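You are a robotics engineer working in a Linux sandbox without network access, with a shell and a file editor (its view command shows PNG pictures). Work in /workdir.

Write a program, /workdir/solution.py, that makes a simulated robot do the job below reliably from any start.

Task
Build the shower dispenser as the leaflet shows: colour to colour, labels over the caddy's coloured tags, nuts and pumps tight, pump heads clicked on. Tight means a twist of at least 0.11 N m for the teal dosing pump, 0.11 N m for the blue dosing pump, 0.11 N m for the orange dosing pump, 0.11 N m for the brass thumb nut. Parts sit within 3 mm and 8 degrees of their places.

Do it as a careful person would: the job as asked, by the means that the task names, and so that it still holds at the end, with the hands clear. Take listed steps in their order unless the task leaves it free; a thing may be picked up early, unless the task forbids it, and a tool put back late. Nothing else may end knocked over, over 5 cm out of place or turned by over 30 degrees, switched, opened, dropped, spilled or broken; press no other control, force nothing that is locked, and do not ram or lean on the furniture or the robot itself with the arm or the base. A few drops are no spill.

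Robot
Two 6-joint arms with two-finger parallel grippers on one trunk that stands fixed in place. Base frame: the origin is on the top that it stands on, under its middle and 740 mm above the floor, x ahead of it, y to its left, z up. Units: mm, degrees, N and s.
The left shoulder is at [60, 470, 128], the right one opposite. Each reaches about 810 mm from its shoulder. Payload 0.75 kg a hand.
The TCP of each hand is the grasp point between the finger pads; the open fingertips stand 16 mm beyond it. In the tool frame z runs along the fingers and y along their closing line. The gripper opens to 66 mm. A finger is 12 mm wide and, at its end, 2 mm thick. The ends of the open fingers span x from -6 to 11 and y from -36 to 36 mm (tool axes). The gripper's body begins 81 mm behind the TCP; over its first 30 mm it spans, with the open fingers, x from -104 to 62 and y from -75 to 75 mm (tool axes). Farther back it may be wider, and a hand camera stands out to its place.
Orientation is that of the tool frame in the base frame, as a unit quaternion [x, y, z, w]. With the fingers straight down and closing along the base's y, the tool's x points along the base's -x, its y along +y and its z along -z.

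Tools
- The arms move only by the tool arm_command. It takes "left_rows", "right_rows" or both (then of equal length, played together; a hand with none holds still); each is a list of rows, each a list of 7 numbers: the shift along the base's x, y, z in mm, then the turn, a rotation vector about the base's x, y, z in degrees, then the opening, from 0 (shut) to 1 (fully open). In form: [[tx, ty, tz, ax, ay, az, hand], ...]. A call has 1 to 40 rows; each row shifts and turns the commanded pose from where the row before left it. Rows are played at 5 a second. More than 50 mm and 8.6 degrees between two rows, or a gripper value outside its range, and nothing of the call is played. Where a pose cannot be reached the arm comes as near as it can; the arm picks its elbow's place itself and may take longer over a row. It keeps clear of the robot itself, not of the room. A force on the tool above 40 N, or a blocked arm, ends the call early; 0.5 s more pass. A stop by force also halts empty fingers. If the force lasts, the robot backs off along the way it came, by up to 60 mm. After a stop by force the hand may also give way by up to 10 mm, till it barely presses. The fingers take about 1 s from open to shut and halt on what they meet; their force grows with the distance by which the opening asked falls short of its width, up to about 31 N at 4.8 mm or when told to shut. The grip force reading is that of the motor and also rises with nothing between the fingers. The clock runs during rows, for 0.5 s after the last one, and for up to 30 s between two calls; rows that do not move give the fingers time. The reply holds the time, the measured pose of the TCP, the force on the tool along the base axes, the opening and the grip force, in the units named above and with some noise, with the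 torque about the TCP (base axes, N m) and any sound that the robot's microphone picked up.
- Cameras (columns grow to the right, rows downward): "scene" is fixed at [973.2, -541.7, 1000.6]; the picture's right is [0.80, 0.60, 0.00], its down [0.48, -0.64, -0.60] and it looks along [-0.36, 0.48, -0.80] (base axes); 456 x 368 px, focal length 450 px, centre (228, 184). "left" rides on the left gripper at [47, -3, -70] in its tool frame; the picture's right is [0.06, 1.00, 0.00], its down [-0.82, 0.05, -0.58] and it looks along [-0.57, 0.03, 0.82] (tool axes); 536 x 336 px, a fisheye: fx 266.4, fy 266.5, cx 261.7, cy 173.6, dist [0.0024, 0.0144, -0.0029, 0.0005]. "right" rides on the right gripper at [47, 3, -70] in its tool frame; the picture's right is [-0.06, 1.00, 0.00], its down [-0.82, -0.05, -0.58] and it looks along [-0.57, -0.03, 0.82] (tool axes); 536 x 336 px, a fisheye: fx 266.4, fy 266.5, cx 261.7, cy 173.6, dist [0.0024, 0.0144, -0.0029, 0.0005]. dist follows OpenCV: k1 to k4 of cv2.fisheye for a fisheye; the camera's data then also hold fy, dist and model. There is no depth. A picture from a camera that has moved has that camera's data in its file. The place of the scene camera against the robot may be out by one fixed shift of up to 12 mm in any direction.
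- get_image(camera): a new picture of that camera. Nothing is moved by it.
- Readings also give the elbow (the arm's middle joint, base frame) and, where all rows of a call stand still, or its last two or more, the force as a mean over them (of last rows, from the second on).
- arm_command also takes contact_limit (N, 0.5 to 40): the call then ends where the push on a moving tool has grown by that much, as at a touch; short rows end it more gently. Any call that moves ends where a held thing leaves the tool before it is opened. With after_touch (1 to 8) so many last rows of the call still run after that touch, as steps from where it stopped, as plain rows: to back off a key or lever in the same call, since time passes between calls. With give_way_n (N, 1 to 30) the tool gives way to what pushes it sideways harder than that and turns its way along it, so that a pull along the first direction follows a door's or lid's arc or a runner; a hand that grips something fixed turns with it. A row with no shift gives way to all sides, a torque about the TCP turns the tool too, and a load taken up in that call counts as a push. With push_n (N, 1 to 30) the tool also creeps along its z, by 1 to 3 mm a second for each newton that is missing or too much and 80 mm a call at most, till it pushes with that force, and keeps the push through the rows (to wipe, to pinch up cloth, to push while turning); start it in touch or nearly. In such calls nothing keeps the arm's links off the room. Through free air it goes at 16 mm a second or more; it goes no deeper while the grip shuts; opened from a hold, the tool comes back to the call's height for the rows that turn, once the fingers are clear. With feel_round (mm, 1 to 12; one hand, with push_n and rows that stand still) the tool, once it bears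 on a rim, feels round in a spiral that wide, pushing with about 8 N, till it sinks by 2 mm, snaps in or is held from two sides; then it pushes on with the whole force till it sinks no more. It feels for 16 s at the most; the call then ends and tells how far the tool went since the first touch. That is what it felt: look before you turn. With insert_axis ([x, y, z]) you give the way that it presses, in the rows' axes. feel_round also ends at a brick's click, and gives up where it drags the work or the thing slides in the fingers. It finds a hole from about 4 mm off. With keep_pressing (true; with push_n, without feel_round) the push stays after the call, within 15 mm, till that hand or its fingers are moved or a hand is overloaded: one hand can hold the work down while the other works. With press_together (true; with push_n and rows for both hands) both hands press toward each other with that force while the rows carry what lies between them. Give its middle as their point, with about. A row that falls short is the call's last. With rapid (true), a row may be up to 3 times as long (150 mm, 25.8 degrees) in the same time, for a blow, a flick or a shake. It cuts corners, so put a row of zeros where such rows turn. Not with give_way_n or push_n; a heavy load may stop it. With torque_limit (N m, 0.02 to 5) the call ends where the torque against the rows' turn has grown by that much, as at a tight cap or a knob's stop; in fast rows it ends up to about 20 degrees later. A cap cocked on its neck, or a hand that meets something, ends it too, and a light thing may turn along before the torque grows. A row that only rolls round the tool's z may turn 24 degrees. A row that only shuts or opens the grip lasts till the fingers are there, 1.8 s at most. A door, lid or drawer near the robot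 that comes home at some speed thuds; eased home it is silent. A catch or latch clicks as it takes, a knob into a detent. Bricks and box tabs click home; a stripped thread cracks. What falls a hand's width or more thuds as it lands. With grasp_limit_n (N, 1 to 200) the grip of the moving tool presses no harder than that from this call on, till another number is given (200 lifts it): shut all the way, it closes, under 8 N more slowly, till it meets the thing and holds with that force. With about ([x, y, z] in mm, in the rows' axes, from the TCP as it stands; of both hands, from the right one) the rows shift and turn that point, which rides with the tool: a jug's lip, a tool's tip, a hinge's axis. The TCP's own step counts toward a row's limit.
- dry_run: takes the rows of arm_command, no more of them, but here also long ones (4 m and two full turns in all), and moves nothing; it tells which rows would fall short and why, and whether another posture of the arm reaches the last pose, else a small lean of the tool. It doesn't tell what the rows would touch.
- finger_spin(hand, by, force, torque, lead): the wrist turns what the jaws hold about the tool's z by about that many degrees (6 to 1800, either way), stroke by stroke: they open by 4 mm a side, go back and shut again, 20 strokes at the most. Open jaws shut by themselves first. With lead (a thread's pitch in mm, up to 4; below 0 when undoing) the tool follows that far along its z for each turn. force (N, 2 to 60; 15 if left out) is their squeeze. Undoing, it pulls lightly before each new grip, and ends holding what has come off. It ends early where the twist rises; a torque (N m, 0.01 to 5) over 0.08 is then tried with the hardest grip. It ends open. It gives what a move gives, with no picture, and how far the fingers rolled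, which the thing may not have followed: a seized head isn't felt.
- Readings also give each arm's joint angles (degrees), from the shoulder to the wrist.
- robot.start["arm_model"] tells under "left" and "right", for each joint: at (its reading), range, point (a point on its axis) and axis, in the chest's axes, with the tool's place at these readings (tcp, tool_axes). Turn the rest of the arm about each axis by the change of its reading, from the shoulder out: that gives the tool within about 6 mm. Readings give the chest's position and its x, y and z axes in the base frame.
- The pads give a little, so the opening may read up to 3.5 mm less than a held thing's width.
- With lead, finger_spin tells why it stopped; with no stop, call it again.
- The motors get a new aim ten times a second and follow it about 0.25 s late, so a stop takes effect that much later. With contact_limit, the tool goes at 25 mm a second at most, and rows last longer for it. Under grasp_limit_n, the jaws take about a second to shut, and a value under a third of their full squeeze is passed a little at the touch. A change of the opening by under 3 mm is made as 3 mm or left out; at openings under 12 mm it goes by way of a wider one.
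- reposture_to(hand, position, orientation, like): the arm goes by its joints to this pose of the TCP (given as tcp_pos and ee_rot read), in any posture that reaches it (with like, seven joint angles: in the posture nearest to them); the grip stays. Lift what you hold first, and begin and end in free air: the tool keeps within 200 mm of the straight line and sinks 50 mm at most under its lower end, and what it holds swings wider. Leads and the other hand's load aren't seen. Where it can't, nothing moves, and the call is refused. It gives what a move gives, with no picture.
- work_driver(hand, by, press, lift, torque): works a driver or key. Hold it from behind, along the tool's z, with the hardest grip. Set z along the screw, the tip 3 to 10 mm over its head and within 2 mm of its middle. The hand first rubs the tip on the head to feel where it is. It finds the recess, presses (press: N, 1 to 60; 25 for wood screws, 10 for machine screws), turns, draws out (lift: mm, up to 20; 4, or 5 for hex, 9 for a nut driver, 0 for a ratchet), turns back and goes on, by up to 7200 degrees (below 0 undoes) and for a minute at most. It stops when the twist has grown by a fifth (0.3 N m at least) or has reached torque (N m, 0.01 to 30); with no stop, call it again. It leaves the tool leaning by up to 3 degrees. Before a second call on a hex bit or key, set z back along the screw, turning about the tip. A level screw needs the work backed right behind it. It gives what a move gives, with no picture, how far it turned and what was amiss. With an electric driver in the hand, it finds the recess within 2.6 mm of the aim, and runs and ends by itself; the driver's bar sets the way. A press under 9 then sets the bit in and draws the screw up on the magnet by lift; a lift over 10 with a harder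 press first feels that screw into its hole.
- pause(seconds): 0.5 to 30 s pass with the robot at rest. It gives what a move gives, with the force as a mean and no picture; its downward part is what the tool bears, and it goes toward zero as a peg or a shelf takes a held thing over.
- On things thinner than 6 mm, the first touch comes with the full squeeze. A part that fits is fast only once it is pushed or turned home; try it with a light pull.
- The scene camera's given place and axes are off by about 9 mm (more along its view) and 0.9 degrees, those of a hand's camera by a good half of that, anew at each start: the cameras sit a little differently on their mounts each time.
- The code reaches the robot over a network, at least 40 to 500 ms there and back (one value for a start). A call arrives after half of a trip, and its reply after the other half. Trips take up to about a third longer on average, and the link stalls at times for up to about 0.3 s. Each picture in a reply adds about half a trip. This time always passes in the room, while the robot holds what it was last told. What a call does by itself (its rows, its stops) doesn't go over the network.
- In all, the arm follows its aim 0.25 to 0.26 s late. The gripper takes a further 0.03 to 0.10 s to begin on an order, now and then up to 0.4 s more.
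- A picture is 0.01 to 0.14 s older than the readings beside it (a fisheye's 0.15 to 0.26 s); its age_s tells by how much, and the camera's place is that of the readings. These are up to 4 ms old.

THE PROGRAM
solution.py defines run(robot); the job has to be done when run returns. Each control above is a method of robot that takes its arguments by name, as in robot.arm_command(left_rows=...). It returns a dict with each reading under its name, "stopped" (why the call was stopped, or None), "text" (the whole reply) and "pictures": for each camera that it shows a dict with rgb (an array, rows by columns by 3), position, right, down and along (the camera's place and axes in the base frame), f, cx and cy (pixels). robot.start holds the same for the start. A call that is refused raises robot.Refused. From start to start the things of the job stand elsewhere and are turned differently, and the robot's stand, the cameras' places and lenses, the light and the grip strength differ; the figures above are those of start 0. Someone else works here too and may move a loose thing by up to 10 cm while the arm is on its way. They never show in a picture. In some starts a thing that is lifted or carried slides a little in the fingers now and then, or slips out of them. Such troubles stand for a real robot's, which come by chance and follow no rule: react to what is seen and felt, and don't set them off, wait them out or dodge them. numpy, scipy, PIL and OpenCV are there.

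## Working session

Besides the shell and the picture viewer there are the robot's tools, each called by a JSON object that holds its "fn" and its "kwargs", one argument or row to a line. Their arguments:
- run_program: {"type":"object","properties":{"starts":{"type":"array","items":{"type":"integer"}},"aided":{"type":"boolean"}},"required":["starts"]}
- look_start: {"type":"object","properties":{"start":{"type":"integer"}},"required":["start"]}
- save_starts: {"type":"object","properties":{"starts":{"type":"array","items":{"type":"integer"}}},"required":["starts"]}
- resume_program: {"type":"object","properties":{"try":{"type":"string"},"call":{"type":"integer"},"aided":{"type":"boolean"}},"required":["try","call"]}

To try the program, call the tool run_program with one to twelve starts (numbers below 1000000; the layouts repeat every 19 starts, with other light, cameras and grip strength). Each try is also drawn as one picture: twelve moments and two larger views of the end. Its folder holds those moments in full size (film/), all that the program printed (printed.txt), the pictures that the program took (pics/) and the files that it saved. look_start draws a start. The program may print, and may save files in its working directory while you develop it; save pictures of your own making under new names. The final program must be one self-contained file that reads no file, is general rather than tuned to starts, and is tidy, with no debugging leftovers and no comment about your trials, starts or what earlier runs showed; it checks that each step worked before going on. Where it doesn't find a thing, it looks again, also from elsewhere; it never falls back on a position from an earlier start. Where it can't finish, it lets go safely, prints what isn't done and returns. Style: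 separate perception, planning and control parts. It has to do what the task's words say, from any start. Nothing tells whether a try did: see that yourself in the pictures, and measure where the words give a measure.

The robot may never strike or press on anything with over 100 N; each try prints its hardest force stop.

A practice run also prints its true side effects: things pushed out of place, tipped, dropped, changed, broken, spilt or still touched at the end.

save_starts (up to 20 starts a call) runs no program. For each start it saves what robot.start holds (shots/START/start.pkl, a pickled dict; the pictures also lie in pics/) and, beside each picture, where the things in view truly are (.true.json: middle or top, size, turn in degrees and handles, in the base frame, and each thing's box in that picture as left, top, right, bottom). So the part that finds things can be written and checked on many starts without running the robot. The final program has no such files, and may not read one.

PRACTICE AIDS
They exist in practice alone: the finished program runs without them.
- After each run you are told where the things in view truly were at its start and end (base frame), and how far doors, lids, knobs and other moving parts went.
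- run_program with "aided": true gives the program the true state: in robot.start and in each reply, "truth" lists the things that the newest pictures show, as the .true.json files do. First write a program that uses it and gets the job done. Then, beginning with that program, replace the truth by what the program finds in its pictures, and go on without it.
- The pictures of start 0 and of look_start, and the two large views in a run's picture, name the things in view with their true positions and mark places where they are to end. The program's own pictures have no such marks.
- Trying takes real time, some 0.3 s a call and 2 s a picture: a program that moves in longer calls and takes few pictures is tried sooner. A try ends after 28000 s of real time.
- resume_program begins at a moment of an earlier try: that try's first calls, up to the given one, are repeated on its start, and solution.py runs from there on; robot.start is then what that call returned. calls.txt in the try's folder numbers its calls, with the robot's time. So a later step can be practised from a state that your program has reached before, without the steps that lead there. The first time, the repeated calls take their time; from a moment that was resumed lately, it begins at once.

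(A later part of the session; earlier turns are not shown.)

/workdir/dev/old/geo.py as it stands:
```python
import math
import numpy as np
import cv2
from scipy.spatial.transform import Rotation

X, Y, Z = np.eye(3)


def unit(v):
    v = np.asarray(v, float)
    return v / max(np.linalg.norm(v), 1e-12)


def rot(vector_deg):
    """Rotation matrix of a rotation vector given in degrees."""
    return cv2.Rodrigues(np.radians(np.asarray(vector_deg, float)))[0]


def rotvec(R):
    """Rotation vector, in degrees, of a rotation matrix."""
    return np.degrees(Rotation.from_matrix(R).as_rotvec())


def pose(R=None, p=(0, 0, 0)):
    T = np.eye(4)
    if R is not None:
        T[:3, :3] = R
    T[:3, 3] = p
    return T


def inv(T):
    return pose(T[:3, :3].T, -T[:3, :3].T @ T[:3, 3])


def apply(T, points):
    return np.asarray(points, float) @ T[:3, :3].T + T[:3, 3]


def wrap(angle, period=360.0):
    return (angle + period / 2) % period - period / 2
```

View /tmp/s.png

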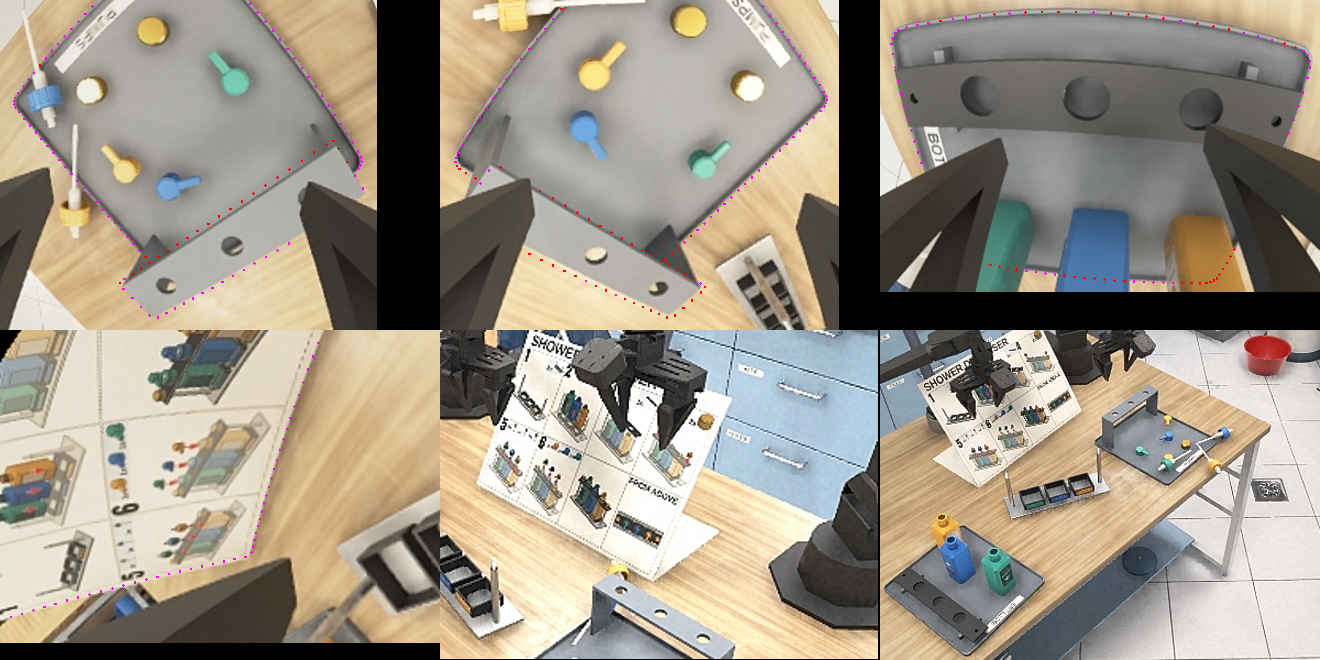

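```bash
cd /workdir/dev && ls -la && cat geo.py kin.py shapes.py
```

```text
total 168
drwxr-xr-x 3 agent agent  4096 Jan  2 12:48 .
drwxr-xr-x 7 agent agent  4096 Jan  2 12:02 ..
-rw-r--r-- 1 agent agent   341 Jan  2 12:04 build.py
-rw-r--r-- 1 agent agent  5987 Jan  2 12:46 calib.py
-rw-r--r-- 1 agent agent  3647 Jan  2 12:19 cam0.py
-rw-r--r-- 1 agent agent 10715 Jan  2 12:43 camera.py
-rw-r--r-- 1 agent agent   967 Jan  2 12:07 crop.py
-rw-r--r-- 1 agent agent  3822 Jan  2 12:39 devlib.py
-rw-r--r-- 1 agent agent  1748 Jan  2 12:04 e1.py
-rw-r--r-- 1 agent agent  3245 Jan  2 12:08 e2.py
-rw-r--r-- 1 agent agent  4116 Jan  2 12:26 e3.py
-rw-r--r-- 1 agent agent  3472 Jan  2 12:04 explore_lib.py
-rw-r--r-- 1 agent agent  2316 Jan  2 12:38 geo.py
-rw-r--r-- 1 agent agent  3490 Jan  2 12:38 kin.py
-rw-r--r-- 1 agent agent  2085 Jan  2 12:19 m1.py
-rw-r--r-- 1 agent agent  4098 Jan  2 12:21 m2.py
-rw-r--r-- 1 agent agent  2010 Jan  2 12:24 m3.py
-rw-r--r-- 1 agent agent  1134 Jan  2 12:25 m4.py
-rw-r--r-- 1 agent agent   570 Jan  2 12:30 m5.py
-rw-r--r-- 1 agent agent  4501 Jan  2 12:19 meas.py
drwxr-xr-x 2 agent agent  4096 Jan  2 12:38 old
-rw-r--r-- 1 agent agent  4907 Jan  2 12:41 shapes.py
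-rw-r--r-- 1 agent agent  4458 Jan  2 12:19 shapes0.py
-rw-r--r-- 1 agent agent   701 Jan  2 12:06 sheet.py
-rw-r--r-- 1 agent agent   958 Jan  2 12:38 t1.py
-rw-r--r-- 1 agent agent  1201 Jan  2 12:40 t2.py
-rw-r--r-- 1 agent agent  2035 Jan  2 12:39 t3.py
-rw-r--r-- 1 agent agent  3318 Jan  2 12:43 t4.py
-rw-r--r-- 1 agent agent  2351 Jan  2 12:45 t5.py
-rw-r--r-- 1 agent agent  2482 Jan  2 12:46 t6.py
-rw-r--r-- 1 agent agent  1384 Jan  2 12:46 t7.py
-rw-r--r-- 1 agent agent   882 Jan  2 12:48 t8.py
-rw-r--r-- 1 agent agent  3637 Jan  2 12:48 things0.py
-rw-r--r-- 1 agent agent   859 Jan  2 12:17 truthlib.py
import itertools
import math

import cv2
import numpy as np
from scipy.optimize import least_squares
from scipy.spatial.transform import Rotation


# ======================================================================================
# Geometry (mm, degrees; a pose is a 4 x 4 matrix)
# ======================================================================================

X, Y, Z = np.eye(3)


def length(v):
    return float(np.linalg.norm(v))


def unit(v):
    return np.asarray(v, float) / max(length(v), 1e-12)


def wrap(angle, period=360.0):
    return (angle + period / 2) % period - period / 2


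def azimuth(v):
    return math.degrees(math.atan2(v[1], v[0]))


def angle_between(a, b):
    return math.degrees(math.atan2(length(np.cross(a, b)), float(np.dot(a, b))))


def rot(vector):
    return cv2.Rodrigues(np.radians(np.asarray(vector, float)))[0]


def rotvec(R):
    return np.degrees(Rotation.from_matrix(R).as_rotvec())


def rx(a):
    c, s = math.cos(math.radians(a)), math.sin(math.radians(a))
    return np.array([[1, 0, 0], [0, c, -s], [0, s, c]])


def ry(a):
    c, s = math.cos(math.radians(a)), math.sin(math.radians(a))
    return np.array([[c, 0, s], [0, 1, 0], [-s, 0, c]])


def rz(a):
    c, s = math.cos(math.radians(a)), math.sin(math.radians(a))
    return np.array([[c, -s, 0], [s, c, 0], [0, 0, 1]])


def pose(R=None, p=(0, 0, 0)):
    T = np.eye(4)
    if R is not None:
        T[:3, :3] = R
    T[:3, 3] = p
    return T


def inv(T):
    return pose(T[:3, :3].T, -T[:3, :3].T @ T[:3, 3])


def apply(T, points):
    return np.asarray(points, float) @ T[:3, :3].T + T[:3, 3]


def shifted(T, step):
    return pose(T[:3, :3], T[:3, 3] + step)


def twist(x):
    """The pose that shifts by x[:3] and turns by x[3:]."""
    return pose(rot(x[3:]), x[:3])


def untwist(T):
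    return np.r_[T[:3, 3], rotvec(T[:3, :3])]


def step_between(A, B):
    """Shift and turn, along the base axes, that lead from pose A to pose B."""
    return np.r_[B[:3, 3] - A[:3, 3], rotvec(B[:3, :3] @ A[:3, :3].T)]


def stepped(T, step):
    return pose(rot(step[3:]) @ T[:3, :3], T[:3, 3] + step[:3])


def grid(reach, step):
    """Symmetric values from -reach to reach, no more than step apart."""
    n = int(math.ceil(reach / step))
    return np.linspace(-reach, reach, 2 * n + 1)
from geo import *
# ======================================================================================
# Kinematics
# ======================================================================================

SIDES = ("left", "right")
SIGN = {"left": -1.0, "right": 1.0}
SHOULDER = {"left": np.array([60.0, 470.0, 128.0]), "right": np.array([60.0, -470.0, 128.0])}
UPPER_ARM = np.array([59.5, 0.0, 300.0])
FOREARM, HAND = 300.0, 199.8
JOINT_LOW = np.array([-175.0, -104.0, 2.0, -175.0, -105.0, -175.0])
JOINT_HIGH = np.array([175.0, 70.0, 178.0, 175.0, 126.0, 175.0])
FULL_OPENING = 66.0


def chain(side, q):
    """Tool pose, joint axes and a point on each axis, for six joint angles."""
    s, shoulder = SIGN[side], SHOULDER[side]
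    turret = rz(s * q[0])
    elbow = shoulder + turret @ ry(q[1]) @ UPPER_ARM
    forearm = turret @ ry(q[1] + q[2])
    wrist = elbow + FOREARM * forearm[:, 2]
    fork = forearm @ rz(s * q[3])
    R = fork @ ry(q[4]) @ rz(s * q[5])
    axes = np.array([s * Z, turret[:, 1], turret[:, 1], s * forearm[:, 2], fork[:, 1], s * R[:, 2]])
    return pose(R, wrist + HAND * R[:, 2]), axes, np.array([shoulder, shoulder, elbow, wrist, wrist, wrist])


def fk(side, q):
    return chain(side, q)[0]


def jacobian(side, q):
    """Shift of the TCP (mm) and turn of the tool (degrees) for each degree of each joint."""
    T, axes, points = chain(side, q)
    return np.vstack([np.radians(np.cross(axes, T[:3, 3] - points)).T, axes.T])


def weight_torques(side, q):
    """Torque (N m) that the arm's own weight puts on each joint."""
    T, axes, points = chain(side, q)
    masses = [(points[1:3].mean(0), 0.8, 2), (points[2:4].mean(0), 0.75, 3), (apply(T, (-10, 0, -120)), 0.9, 6)]
    torques = np.zeros(6)
    for centre, mass, joints in masses:
        lever = (centre - points[:joints]) / 1000
        torques[:joints] += 9.81 * mass * (lever[:, 0] * axes[:joints, 1] - lever[:, 1] * axes[:joints, 0])
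    return torques


def postures(side, T, margin):
    """The elbow-up postures, wrist flipped or not, that reach a tool pose."""
    s = SIGN[side]
    w = T[:3, 3] - HAND * T[:3, 2] - SHOULDER[side]
    upper, crank = length(UPPER_ARM), math.degrees(math.atan2(UPPER_ARM[0], UPPER_ARM[2]))
    c = (w @ w - upper ** 2 - FOREARM ** 2) / (2 * upper * FOREARM)
    if abs(c) > 1:
        return []
    bend = math.acos(c)
    lean = math.atan2(math.hypot(w[0], w[1]), w[2]) - math.atan2(FOREARM * math.sin(bend), upper + FOREARM * c)
    heading, shoulder, elbow = azimuth(w), math.degrees(lean) - crank, math.degrees(bend) + crank
    M = (rz(heading) @ ry(shoulder + elbow)).T @ T[:3, :3]
    fork, pitch, roll = azimuth(M[:, 2]), angle_between(M[:, 2], Z), azimuth((-M[2, 0], M[2, 1]))
    both = [np.array([s * heading, shoulder, elbow, s * a, b, s * c])
            for a, b, c in ((fork, pitch, roll), (wrap(fork + 180), -pitch, wrap(roll + 180)))]
    return [q for q in both if np.all(q > JOINT_LOW + margin) and np.all(q < JOINT_HIGH - margin)]


def ik(side, T, near, margin=3.0):
    return min(postures(side, T, margin), key=lambda q: np.abs(q - near).sum(), default=None)


def joints_near(side, T, q):
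    """Joint angles that give the pose T, found from angles close to them."""
    q = np.array(q, float)
    scale = np.array([1, 1, 1, 4, 4, 4.0])
    for _ in range(4):
        J = jacobian(side, q) * scale[:, None]
        q += np.linalg.solve(J.T @ J + 0.003 * np.eye(6), J.T @ (step_between(fk(side, q), T) * scale))
    return q
from geo import *
# ======================================================================================
# Shapes of the things
# ======================================================================================


def circle(radius, centre=(0, 0), sides=32):
    a = np.arange(sides) * 2 * np.pi / sides
    return np.c_[np.cos(a), np.sin(a)] * radius + centre


def rectangle(width, depth, corner=0.0, centre=(0, 0)):
    half = np.array([width, depth]) / 2 - corner
    arc = np.linspace(0, np.pi / 2, 5) if corner else [0.0]
    return np.array([half * sign + corner * np.array([math.cos(a + k * np.pi / 2), math.sin(a + k * np.pi / 2)])
                     for k, sign in enumerate([(1, 1), (-1, 1), (-1, -1), (1, -1)]) for a in arc]) + centre


class Shape:
    """A rigid thing: sample points on its edges, convex solids that hide what lies behind them, and rounded
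    boxes (centre, half sizes, corner radius) to keep clear of."""

    def __init__(self, spacing):
        self.spacing = spacing
        self.solids, self.boxes, self.samples, self.paints = [], [], [], []

    def edge(self, a, b, first, second, paint, drawn=False):
        """An edge between two faces. It shows where it is an outline, or, if drawn, wherever the first face does."""
        a, b = np.asarray(a, float), np.asarray(b, float)
        count = max(1, int(length(b - a) / self.spacing + 0.43))
        for s in (np.arange(count) + 0.5) / count:
            self.samples.append(np.r_[a + s * (b - a), unit(b - a), first, second, drawn])
            self.paints.append(paint)

    def ring(self, corners, face, paint, hole=False):
        """A closed edge drawn on a face, anticlockwise seen from outside; the paint is inside it, or round a hole."""
        for a, b in zip(corners, np.roll(corners, -1, 0)):
            self.edge(a, b, face, unit(np.cross(b - a, face)) * (-1 if hole else 1), paint, True)

    def loft(self, sections, paint, foot=True, top=True, corner=0.0):
        """A convex solid through (outline, height) sections. Without foot or top, that rim is left out."""
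        rings = [np.c_[outline, np.full(len(outline), z)] for outline, z in sections]
        n = len(rings[0])
        bands = [[unit(np.cross(lo[(i + 1) % n] - lo[i], hi[i] - lo[i])) for i in range(n)]
                 for lo, hi in zip(rings, rings[1:])]
        planes = [np.r_[-Z, -rings[0][0, 2]], np.r_[Z, rings[-1][0, 2]]]
        for band, lo in zip(bands, rings):
            planes += [np.r_[band[i], band[i] @ lo[i]] for i in range(0, n, 2 if n > 20 else 1)]
        low, high = np.vstack(rings).min(0), np.vstack(rings).max(0)
        self.solids.append((np.array(planes), (low + high) / 2, length(high - low) / 2))
        self.boxes.append(np.r_[(low + high) / 2, (high - low) / 2, corner])
        faces = [[-Z] * n] + bands + [[Z] * n]
        for k, i in itertools.product(range(len(rings)), range(n if paint else 0)):
            if (foot or k > 0) and (top or k < len(rings) - 1):
                self.edge(rings[k][i], rings[k][(i + 1) % n], faces[k][i], faces[k + 1][i], paint)
            if k:
                self.edge(rings[k - 1][i], rings[k][i], faces[k][i - 1], faces[k][i], paint)

    def prism(self, outline, z0, z1, paint, **options):
        self.loft([(outline, z0), (outline, z1)], paint, **options)

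    def lathe(self, profile, paint, centre=(0, 0), **options):
        widest = max(r for r, _ in profile)
        sides = 32 if widest > 6 else 16
        self.loft([(circle(r, centre, sides), z) for r, z in profile], paint, corner=widest, **options)

    def done(self):
        samples = np.array(self.samples).reshape(-1, 13)
        self.points, self.tangents, self.first, self.second = (samples[:, k:k + 3] for k in (0, 3, 6, 9))
        self.drawn, self.paints, self.boxes = samples[:, 12] > 0, np.array(self.paints), np.array(self.boxes)
        self.middle = (self.points.min(0) + self.points.max(0)) / 2
        self.radius = np.linalg.norm(self.points - self.middle, axis=1).max()
        return self

    def hides(self, eye, points, shrink=0.4):
        """Which of the points cannot be seen from the eye (both in this shape's frame)."""
        hidden = np.zeros(len(points), bool)
        rays = points - eye
        squares = (rays ** 2).sum(1)
        for planes, centre, radius in self.solids:
            along = np.clip(rays @ (centre - eye) / squares, 0, 1)
            near = np.flatnonzero(((eye + along[:, None] * rays - centre) ** 2).sum(1) < radius ** 2)
            if len(near):
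                rate = rays[near] @ planes[:, :3].T
                cut = (planes[:, 3] - shrink - planes[:, :3] @ eye) / np.where(np.abs(rate) < 1e-9, 1e-9, rate)
                hidden[near] |= np.where(rate < 0, cut, 0).max(1) < np.where(rate >= 0, cut, 1).min(1).clip(max=1)
        return hidden


def at_height(outline, z):
    return np.c_[outline, np.full(len(outline), z)]
```

```bash
cd /workdir/dev && cat camera.py calib.py
```

```text
from shapes import *
# ======================================================================================
# Perception: pictures, and fitting shapes to their edges
# ======================================================================================

HUES = {"teal": unit((-0.93, -0.21)), "blue": unit((-0.6, 0.47)), "orange": unit((0.25, -1.0)), "brass": unit((0.25, -1.0))}
OPPONENTS = {"teal": (-1, 0.8, 0.2), "blue": (-0.8, -0.2, 1), "orange": (0.6, 0.4, -1)}


def paintness(paint, rgb):
    """A measure, nearly free of exposure, that is higher on this paint than on what usually surrounds it."""
    red, green, blue = np.moveaxis(np.log(rgb + 12), -1, 0)
    if paint in HUES:
        (u, v), a, b = HUES[paint], red - green, blue - green
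        return np.maximum(a * u + b * v - np.abs(a * v - b * u), 0)
    if paint == "white":
        return np.minimum(np.minimum(red, green), blue)
    if paint == "dark":
        return -np.maximum(np.maximum(red, green), blue)
    return 1.5 * (blue - red)


def sample(image, pixels):
    """Bilinear samples of an image at an array of pixels (rows x columns x 2)."""
    pixels = np.asarray(pixels, np.float32)
    return cv2.remap(image, pixels[..., 0], pixels[..., 1], cv2.INTER_LINEAR, borderMode=cv2.BORDER_REPLICATE)


class View:
    """One picture, its lens, and the place of its camera."""

    def __init__(self, picture):
        self.rgb = np.asarray(picture["rgb"], np.float32)
        self.height, self.width = self.rgb.shape[:2]
        self.focal = np.array([picture["f"], picture.get("fy", picture["f"])], float)
        self.centre = np.array([picture["cx"], picture["cy"]], float) - 0.5
        self.dist = np.asarray(picture["dist"], float) if picture.get("model") == "fisheye" else None
        axes = np.array([picture["right"], picture["down"], picture["along"]], float).T
        self.given = self.camera = pose(Rotation.from_matrix(axes).as_matrix(), picture["position"])
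        self.doubt = (0.4, 0.15)
        self.usable = np.ones((self.height, self.width), bool)
        self.cache = {}

    def bend(self, angle):
        k, a = self.dist.tolist(), angle ** 2
        return angle * (1 + a * (k[0] + a * (k[1] + a * (k[2] + a * k[3]))))

    def project(self, points):
        """Pixels of points given in the camera's frame."""
        flat, depth = points[..., :2], points[..., 2:]
        if self.dist is None:
            scaled = flat / np.maximum(depth, 1e-3)
        else:
            off = np.sqrt(flat[..., :1] ** 2 + flat[..., 1:] ** 2 + 1e-12)
            scaled = flat * (self.bend(np.arctan2(off, depth)) / off)
        return scaled * self.focal.astype(points.dtype) + self.centre.astype(points.dtype)

    def pixels_of(self, points):
        return self.project(apply(inv(self.camera), points))

    def sees(self, pixels):
        u, v = np.round(pixels[..., 0]).astype(int), np.round(pixels[..., 1]).astype(int)
        inside = (u >= 2) & (v >= 2) & (u < self.width - 2) & (v < self.height - 2)
        return inside & self.usable[v.clip(0, self.height - 1), u.clip(0, self.width - 1)]

    def painted(self, paint, blur):
        if (paint, blur) not in self.cache:
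            plain = paintness(paint, cv2.GaussianBlur(self.rgb, (0, 0), 0.7))
            self.cache[paint, blur] = cv2.GaussianBlur(plain.astype(np.float32), (0, 0), blur)
        return self.cache[paint, blur]

    def slopes(self, paint, blur):
        """Per pixel, the direction in which the paint fades (shorter where faint), and whether the pixel counts."""
        if (paint, blur, "slopes") not in self.cache:
            level = self.painted(paint, blur)
            slope = np.dstack([cv2.Sobel(level, cv2.CV_32F, 1, 0), cv2.Sobel(level, cv2.CV_32F, 0, 1)]) / -8
            slope /= np.sqrt((slope ** 2).sum(2, keepdims=True) + (0.05 / blur) ** 2)
            counts = np.pad(self.usable[2:-2, 2:-2], 2)[..., None].astype(np.float32)
            self.cache[paint, blur, "slopes"] = np.dstack([slope * counts, counts])
        return self.cache[paint, blur, "slopes"]


def visible_edges(view, shape, T, others=(), in_picture=True):
    """Index, pixel and outward pixel normal of the edge samples that show with the shape at T (camera frame).
    The others are (shape, pose) pairs, also in the camera's frame, that may stand in the way."""
    eye = inv(T)[:3, 3]
    to_eye = eye - shape.points
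    first, second = (shape.first * to_eye).sum(1) > 0, (shape.second * to_eye).sum(1) > 0
    index = np.flatnonzero(np.where(shape.drawn, first, first != second))
    if in_picture:
        index = index[view.sees(view.project(apply(T, shape.points[index])))]
    index = index[~shape.hides(eye, shape.points[index])]
    for other, place in others:
        back = inv(place)
        index = index[~other.hides(back[:3, 3], apply(back @ T, shape.points[index]))]
    points = shape.points[index]
    pixels = view.project(apply(T, points))
    along = view.project(apply(T, points + 0.1 * shape.tangents[index])) - pixels
    normals = np.c_[along[:, 1], -along[:, 0]] / np.maximum(np.linalg.norm(along, axis=1, keepdims=True), 1e-9)
    out = shape.second[index] + shape.first[index] * ~shape.drawn[index, None]
    outward = view.project(apply(T, points + 0.1 * out)) - pixels
    return index, pixels, normals * np.where((outward * normals).sum(1) < 0, -1, 1)[:, None]


def match_shifts(view, shape, T, shifts, step, others=(), most=90):
    """For the shape at T moved by each shift (camera frame): the summed agreement of its outline with the picture,
    and the number of samples that count."""
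    index, _, normals = visible_edges(view, shape, T, others, in_picture=False)
    chosen = np.flatnonzero(shape.paints[index] != "metal")
    share = min(1.0, most / max(len(chosen), 1))
    chosen = chosen[np.linspace(0, len(chosen) - 1, round(share * len(chosen))).astype(int)]
    wanted = 0.5 * step * view.focal[0] / length(apply(T, shape.middle))
    blur = min((1.0, 1.5, 2.2, 3.3, 5.0, 7.5), key=lambda b: abs(math.log(b / wanted)))
    total, count = np.zeros(len(shifts)), np.zeros(len(shifts))
    for paint in set(shape.paints[index[chosen]]):
        part = chosen[shape.paints[index[chosen]] == paint]
        points = apply(T, shape.points[index[part]]).astype(np.float32) + shifts.astype(np.float32)[:, None]
        found = sample(view.slopes(paint, blur), view.project(points))
        agreement = found[..., 0] * normals[part, 0] + found[..., 1] * normals[part, 1]
        total += (agreement * np.abs(agreement)).sum(1)
        count += found[..., 2].sum(1)
    return total / max(len(chosen), 1), count / max(len(chosen), 1)


def edge_offsets(view, pixels, normals, paints, spread):
    """How far along each normal the picture shows the edge (pixels), and how far that is to be believed (0 to 1)."""
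    steps = grid(math.ceil(2.5 * spread + 3), 0.5)
    line = pixels[:, None] + steps[:, None] * normals[:, None]
    sideways = normals[:, None, ::-1] * (1, -1)
    colour = sum(sample(view.rgb, line + k * sideways) for k in (-1, 0, 1)) / 3
    light = (colour / 255) ** 1.4
    rise = np.linalg.norm(light[:, 4:-2] - light[:, 2:-4], axis=2)
    clear = np.linalg.norm(np.log((colour[:, 6:] + 25) / (colour[:, :-6] + 25)), axis=2)
    for paint in set(paints) - {"metal"}:
        part = paints == paint
        level = paintness(paint, colour[part])
        clear[part] = np.minimum(clear[part], 2 * (level[:, :-6] - level[:, 6:]))
        if paint in HUES:
            level = colour[part] @ OPPONENTS[paint] if paint in OPPONENTS else level
            rise[part] = np.maximum(level[:, 2:-4] - level[:, 4:-2], 0)
    before, here, after = rise[:, :-2], rise[:, 1:-1], rise[:, 2:]
    peak = (here > before) & (here >= after)
    places = steps[4:-4] + 0.25 * np.clip((before - after) / np.minimum(before - 2 * here + after, -1e-9), -2, 2)
    odds = peak * np.clip((clear[:, 1:-1] - 0.04) / 0.25, 0, 1.5) * np.exp(-0.5 * (places / spread) ** 2)
    odds *= np.sqrt(here / np.maximum(cv2.dilate(here, np.ones((1, 9))), 1e-9))
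    rows, best = np.arange(len(odds)), odds.argmax(1)
    return places[rows, best], odds[rows, best] / (odds.sum(1) + 0.1)


class Sighting:
    """What one picture tells of a shape's pose in the camera's frame: a quadratic in a twist of the pose T."""

    def __init__(self, view, T, information, pull, quality, count):
        self.view, self.T, self.information, self.pull = view, T, information, pull
        self.quality, self.count = quality, count

    def equations(self, shift, turn):
        """Rows A and values b with A @ twist = b at unit noise, where the camera's place is doubtful by so much."""
        eye = inv(self.T)[:3, 3]
        swing = np.vstack([np.radians(np.cross(eye, np.eye(3))).T, np.eye(3)]) * turn
        doubt = np.diag([shift ** 2] * 3 + [0] * 3) + swing @ swing.T
        soften = np.linalg.inv(np.eye(6) + self.information @ doubt)
        values, vectors = np.linalg.eigh(soften @ self.information)
        root = np.sqrt(np.maximum(values, 1e-9))
        return root[:, None] * vectors.T, vectors.T @ soften @ self.pull / root


def sight(view, shape, guess, sigma, spread=4.0, others=(), start=None):
    """Fits a shape to the edges of one picture. The pose (camera frame) is believed to lie within sigma, a twist in
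    the shape's own frame, of the guess; the search begins at start, up to spread pixels off."""
    T = guess if start is None else start
    prior = np.diag(np.r_[1 / np.square(sigma), 1 / 0.3 ** 2])
    swell = 0.0
    for width in np.r_[np.geomspace(spread, 0.9, 3 + int(3 * math.log(spread))), 0.8, 0.8]:
        index, pixels, normals = visible_edges(view, shape, T, others)
        if len(index) < 8:
            return None
        offsets, belief = edge_offsets(view, pixels + swell * normals, normals, shape.paints[index], width)
        points = shape.points[index]
        moved = [view.project(apply(T @ twist(0.01 * e), points)) for e in np.eye(6)]
        A = np.array([((m - pixels) * normals).sum(1) / 0.01 for m in moved] + [np.ones(len(index))]).T
        weights = belief / (0.4 * width) ** 2 / max(1.0, belief.sum() / 30)
        H, g = A.T @ (A * weights[:, None]), A.T @ (weights * offsets)
        x = np.linalg.solve(H + prior, g - prior @ np.r_[untwist(inv(guess) @ T), swell])
        last, last_swell, T, swell = T, swell, T @ twist(x[:6]), swell + x[6]
    share = H[:6, 6] / (H[6, 6] + prior[6, 6])
    quality = np.mean(np.minimum(belief / 0.7, 1) * (np.abs(offsets - A @ x) < 0.9))
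    seen = Sighting(view, last, H[:6, :6] - np.outer(share, H[6, :6]),
                    g[:6] - share * (g[6] - prior[6, 6] * last_swell), quality, len(index))
    seen.fitted = T
    return seen
from camera import *
from kin import *
# ======================================================================================
# Perception: where hands, cameras and things truly are
# ======================================================================================


class ArmModel:
    """Turns joint readings into true poses. Its errors are the joints' offsets, their flex under weight, a twist of
    the shoulder, the lengths of the two long links, and a twist of the camera on its mount."""

    SIGMA = np.r_[1.5, 1.5, 2, 3, 3, 5,  1e-3, 0.03, 0.15, 0.3, 0.3, 0.4,  4, 4, 2, 0.2, 0.2, 1e-3,  1, 1,
                  4, 4, 7, 0.4, 0.4, 0.4]

    def __init__(self, side, mount):
        self.side, self.given_mount = side, mount
        self.errors = np.zeros(len(self.SIGMA))

    def tool(self, q, errors=None, weight=None):
        e = self.errors if errors is None else errors
        weight = weight_torques(self.side, q) if weight is None else weight
        T, _, points = chain(self.side, q + e[:6] + e[6:12] * weight)
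        T = shifted(T, e[18] * unit(points[2] - points[1]) + e[19] * unit(points[3] - points[2]) - points[0])
        return shifted(twist(e[12:18]) @ T, points[0])

    def mount(self, errors=None):
        return self.given_mount @ twist((self.errors if errors is None else errors)[20:])

    def camera(self, view, errors=None):
        return self.tool(view.joints, errors, view.weight) @ self.mount(errors)

    def joints_for(self, T, near, margin=3.0):
        """Joint readings at which the tool truly has the pose T, or None."""
        q = ik(self.side, T, near, margin)
        for _ in range(2):
            if q is not None:
                q = ik(self.side, T @ inv(self.tool(q)) @ fk(self.side, q), q, 0.0)
        return q


class SceneModel:
    """The fixed camera; its errors are a twist of its given place."""

    SIGMA = np.array([10, 10, 15, 0.8, 0.8, 0.8])

    def __init__(self):
        self.errors = np.zeros(6)

    def camera(self, view, errors=None):
        return view.given @ twist(self.errors if errors is None else errors)


def small_twists(poses):
    turns = poses[:, [2, 0, 1], [1, 2, 0]] - poses[:, [1, 2, 0], [2, 0, 1]]
    return np.c_[poses[:, :3, 3], np.degrees(turns / 2)]


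def calibrate(models, groups):
    """Sets the models' errors so that all sightings agree, and returns the things' poses. A group is (guess, sigma,
    sightings) of one thing that stood still; without a guess, the sightings are of the fingers."""
    sizes = [len(m.errors) for m in models] + [6] * len(groups)
    spans = [slice(end - size, end) for size, end in zip(sizes, np.cumsum(sizes))]
    sigma = np.concatenate([m.SIGMA for m in models] + [s for _, s, _ in groups])
    x = np.concatenate([m.errors for m in models] + [np.zeros(6 * len(groups))])
    links = [(s, guess, spans[models.index(s.view.model)], span, s.equations(0.25, 0.08))
             for (guess, _, seen), span in zip(groups, spans[len(models):]) for s in seen]
    for tolerance in (1000, 100, 30, 10, 5, 4, 4):
        H, g, eyes = np.diag(1 / sigma ** 2), x / sigma ** 2, {}
        for s, guess, own, thing, (A, b) in links:
            model, key = s.view.model, (id(s.view), guess is None)
            if key not in eyes:
                nudged = x[own] + 0.01 * np.eye(len(x[own]) + 1, len(x[own]), -1)
                eyes[key] = np.array([inv(model.mount(e) if guess is None else model.camera(s.view, e)) for e in nudged])
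            seen = eyes[key] if guess is None else eyes[key] @ guess @ twist(x[thing])
            r = A @ untwist(inv(s.T) @ seen[0]) - b
            J = np.zeros((6, len(x)))
            J[:, own] = A @ small_twists(inv(seen[0]) @ seen[1:]).T / 0.01
            J[:, thing] = 0 if guess is None else A
            s.misfit = length(r)
            weight = 1 / (1 + r @ r / tolerance ** 2)
            H, g = H + weight * J.T @ J, g + weight * J.T @ r
        x -= np.linalg.solve(H, g)
    for model, span in zip(models, spans):
        model.errors = x[span]
    return [None if guess is None else guess @ twist(x[span]) for (guess, _, _), span in zip(groups, spans[len(models):])]


def fuse(guess, sigma, sightings):
    """The pose of a thing, believed to lie within sigma of the guess, from sightings by cameras of known place."""
    T, prior = guess, np.diag(1 / np.square(sigma))
    equations = [s.equations(*s.view.doubt) for s in sightings]
    for tolerance in (100, 10, 4, 4):
        H, g = prior.copy(), prior @ untwist(inv(guess) @ T)
        for s, (A, b) in zip(sightings, equations):
            r = A @ untwist(inv(s.view.camera @ s.T) @ T) - b
            s.misfit = length(r)
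            weight = 1 / (1 + r @ r / tolerance ** 2)
            H, g = H + weight * A.T @ A, g + weight * A.T @ r
        T = T @ twist(-np.linalg.solve(H, g))
    return T


def seen_from(view, things):
    back = inv(view.camera)
    return [(shape, back @ T) for shape, T in things]


def in_sight(view, shape, T, slack=0.0):
    """Whether some of the shape, or a place within slack of it, may be in the picture."""
    corners = np.array(list(itertools.product((-1, 0, 1), repeat=3))) * (0.6 * shape.radius + slack)
    return bool(view.sees(view.pixels_of(apply(T, shape.middle) + corners)).any())


def search(views, shape, poses, shifts, step, others=()):
    """Scores of a shape at each pose (rows) moved by each shift (columns), over all views."""
    total, count = np.zeros((2, len(poses), len(shifts)))
    for view in views:
        back, blockers = inv(view.camera), seen_from(view, others)
        for k, T in enumerate(poses):
            t, c = match_shifts(view, shape, back @ T, shifts @ back[:3, :3].T, step, blockers)
            total[k] += t
            count[k] += c
    return total / (count + 0.3)


def level_shifts(reach, step):
    return np.array([(a, b, 0) for a in grid(reach, step) for b in grid(reach, step)])


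def turned(T, yaw):
    return pose(rz(yaw) @ T[:3, :3], T[:3, 3])
```

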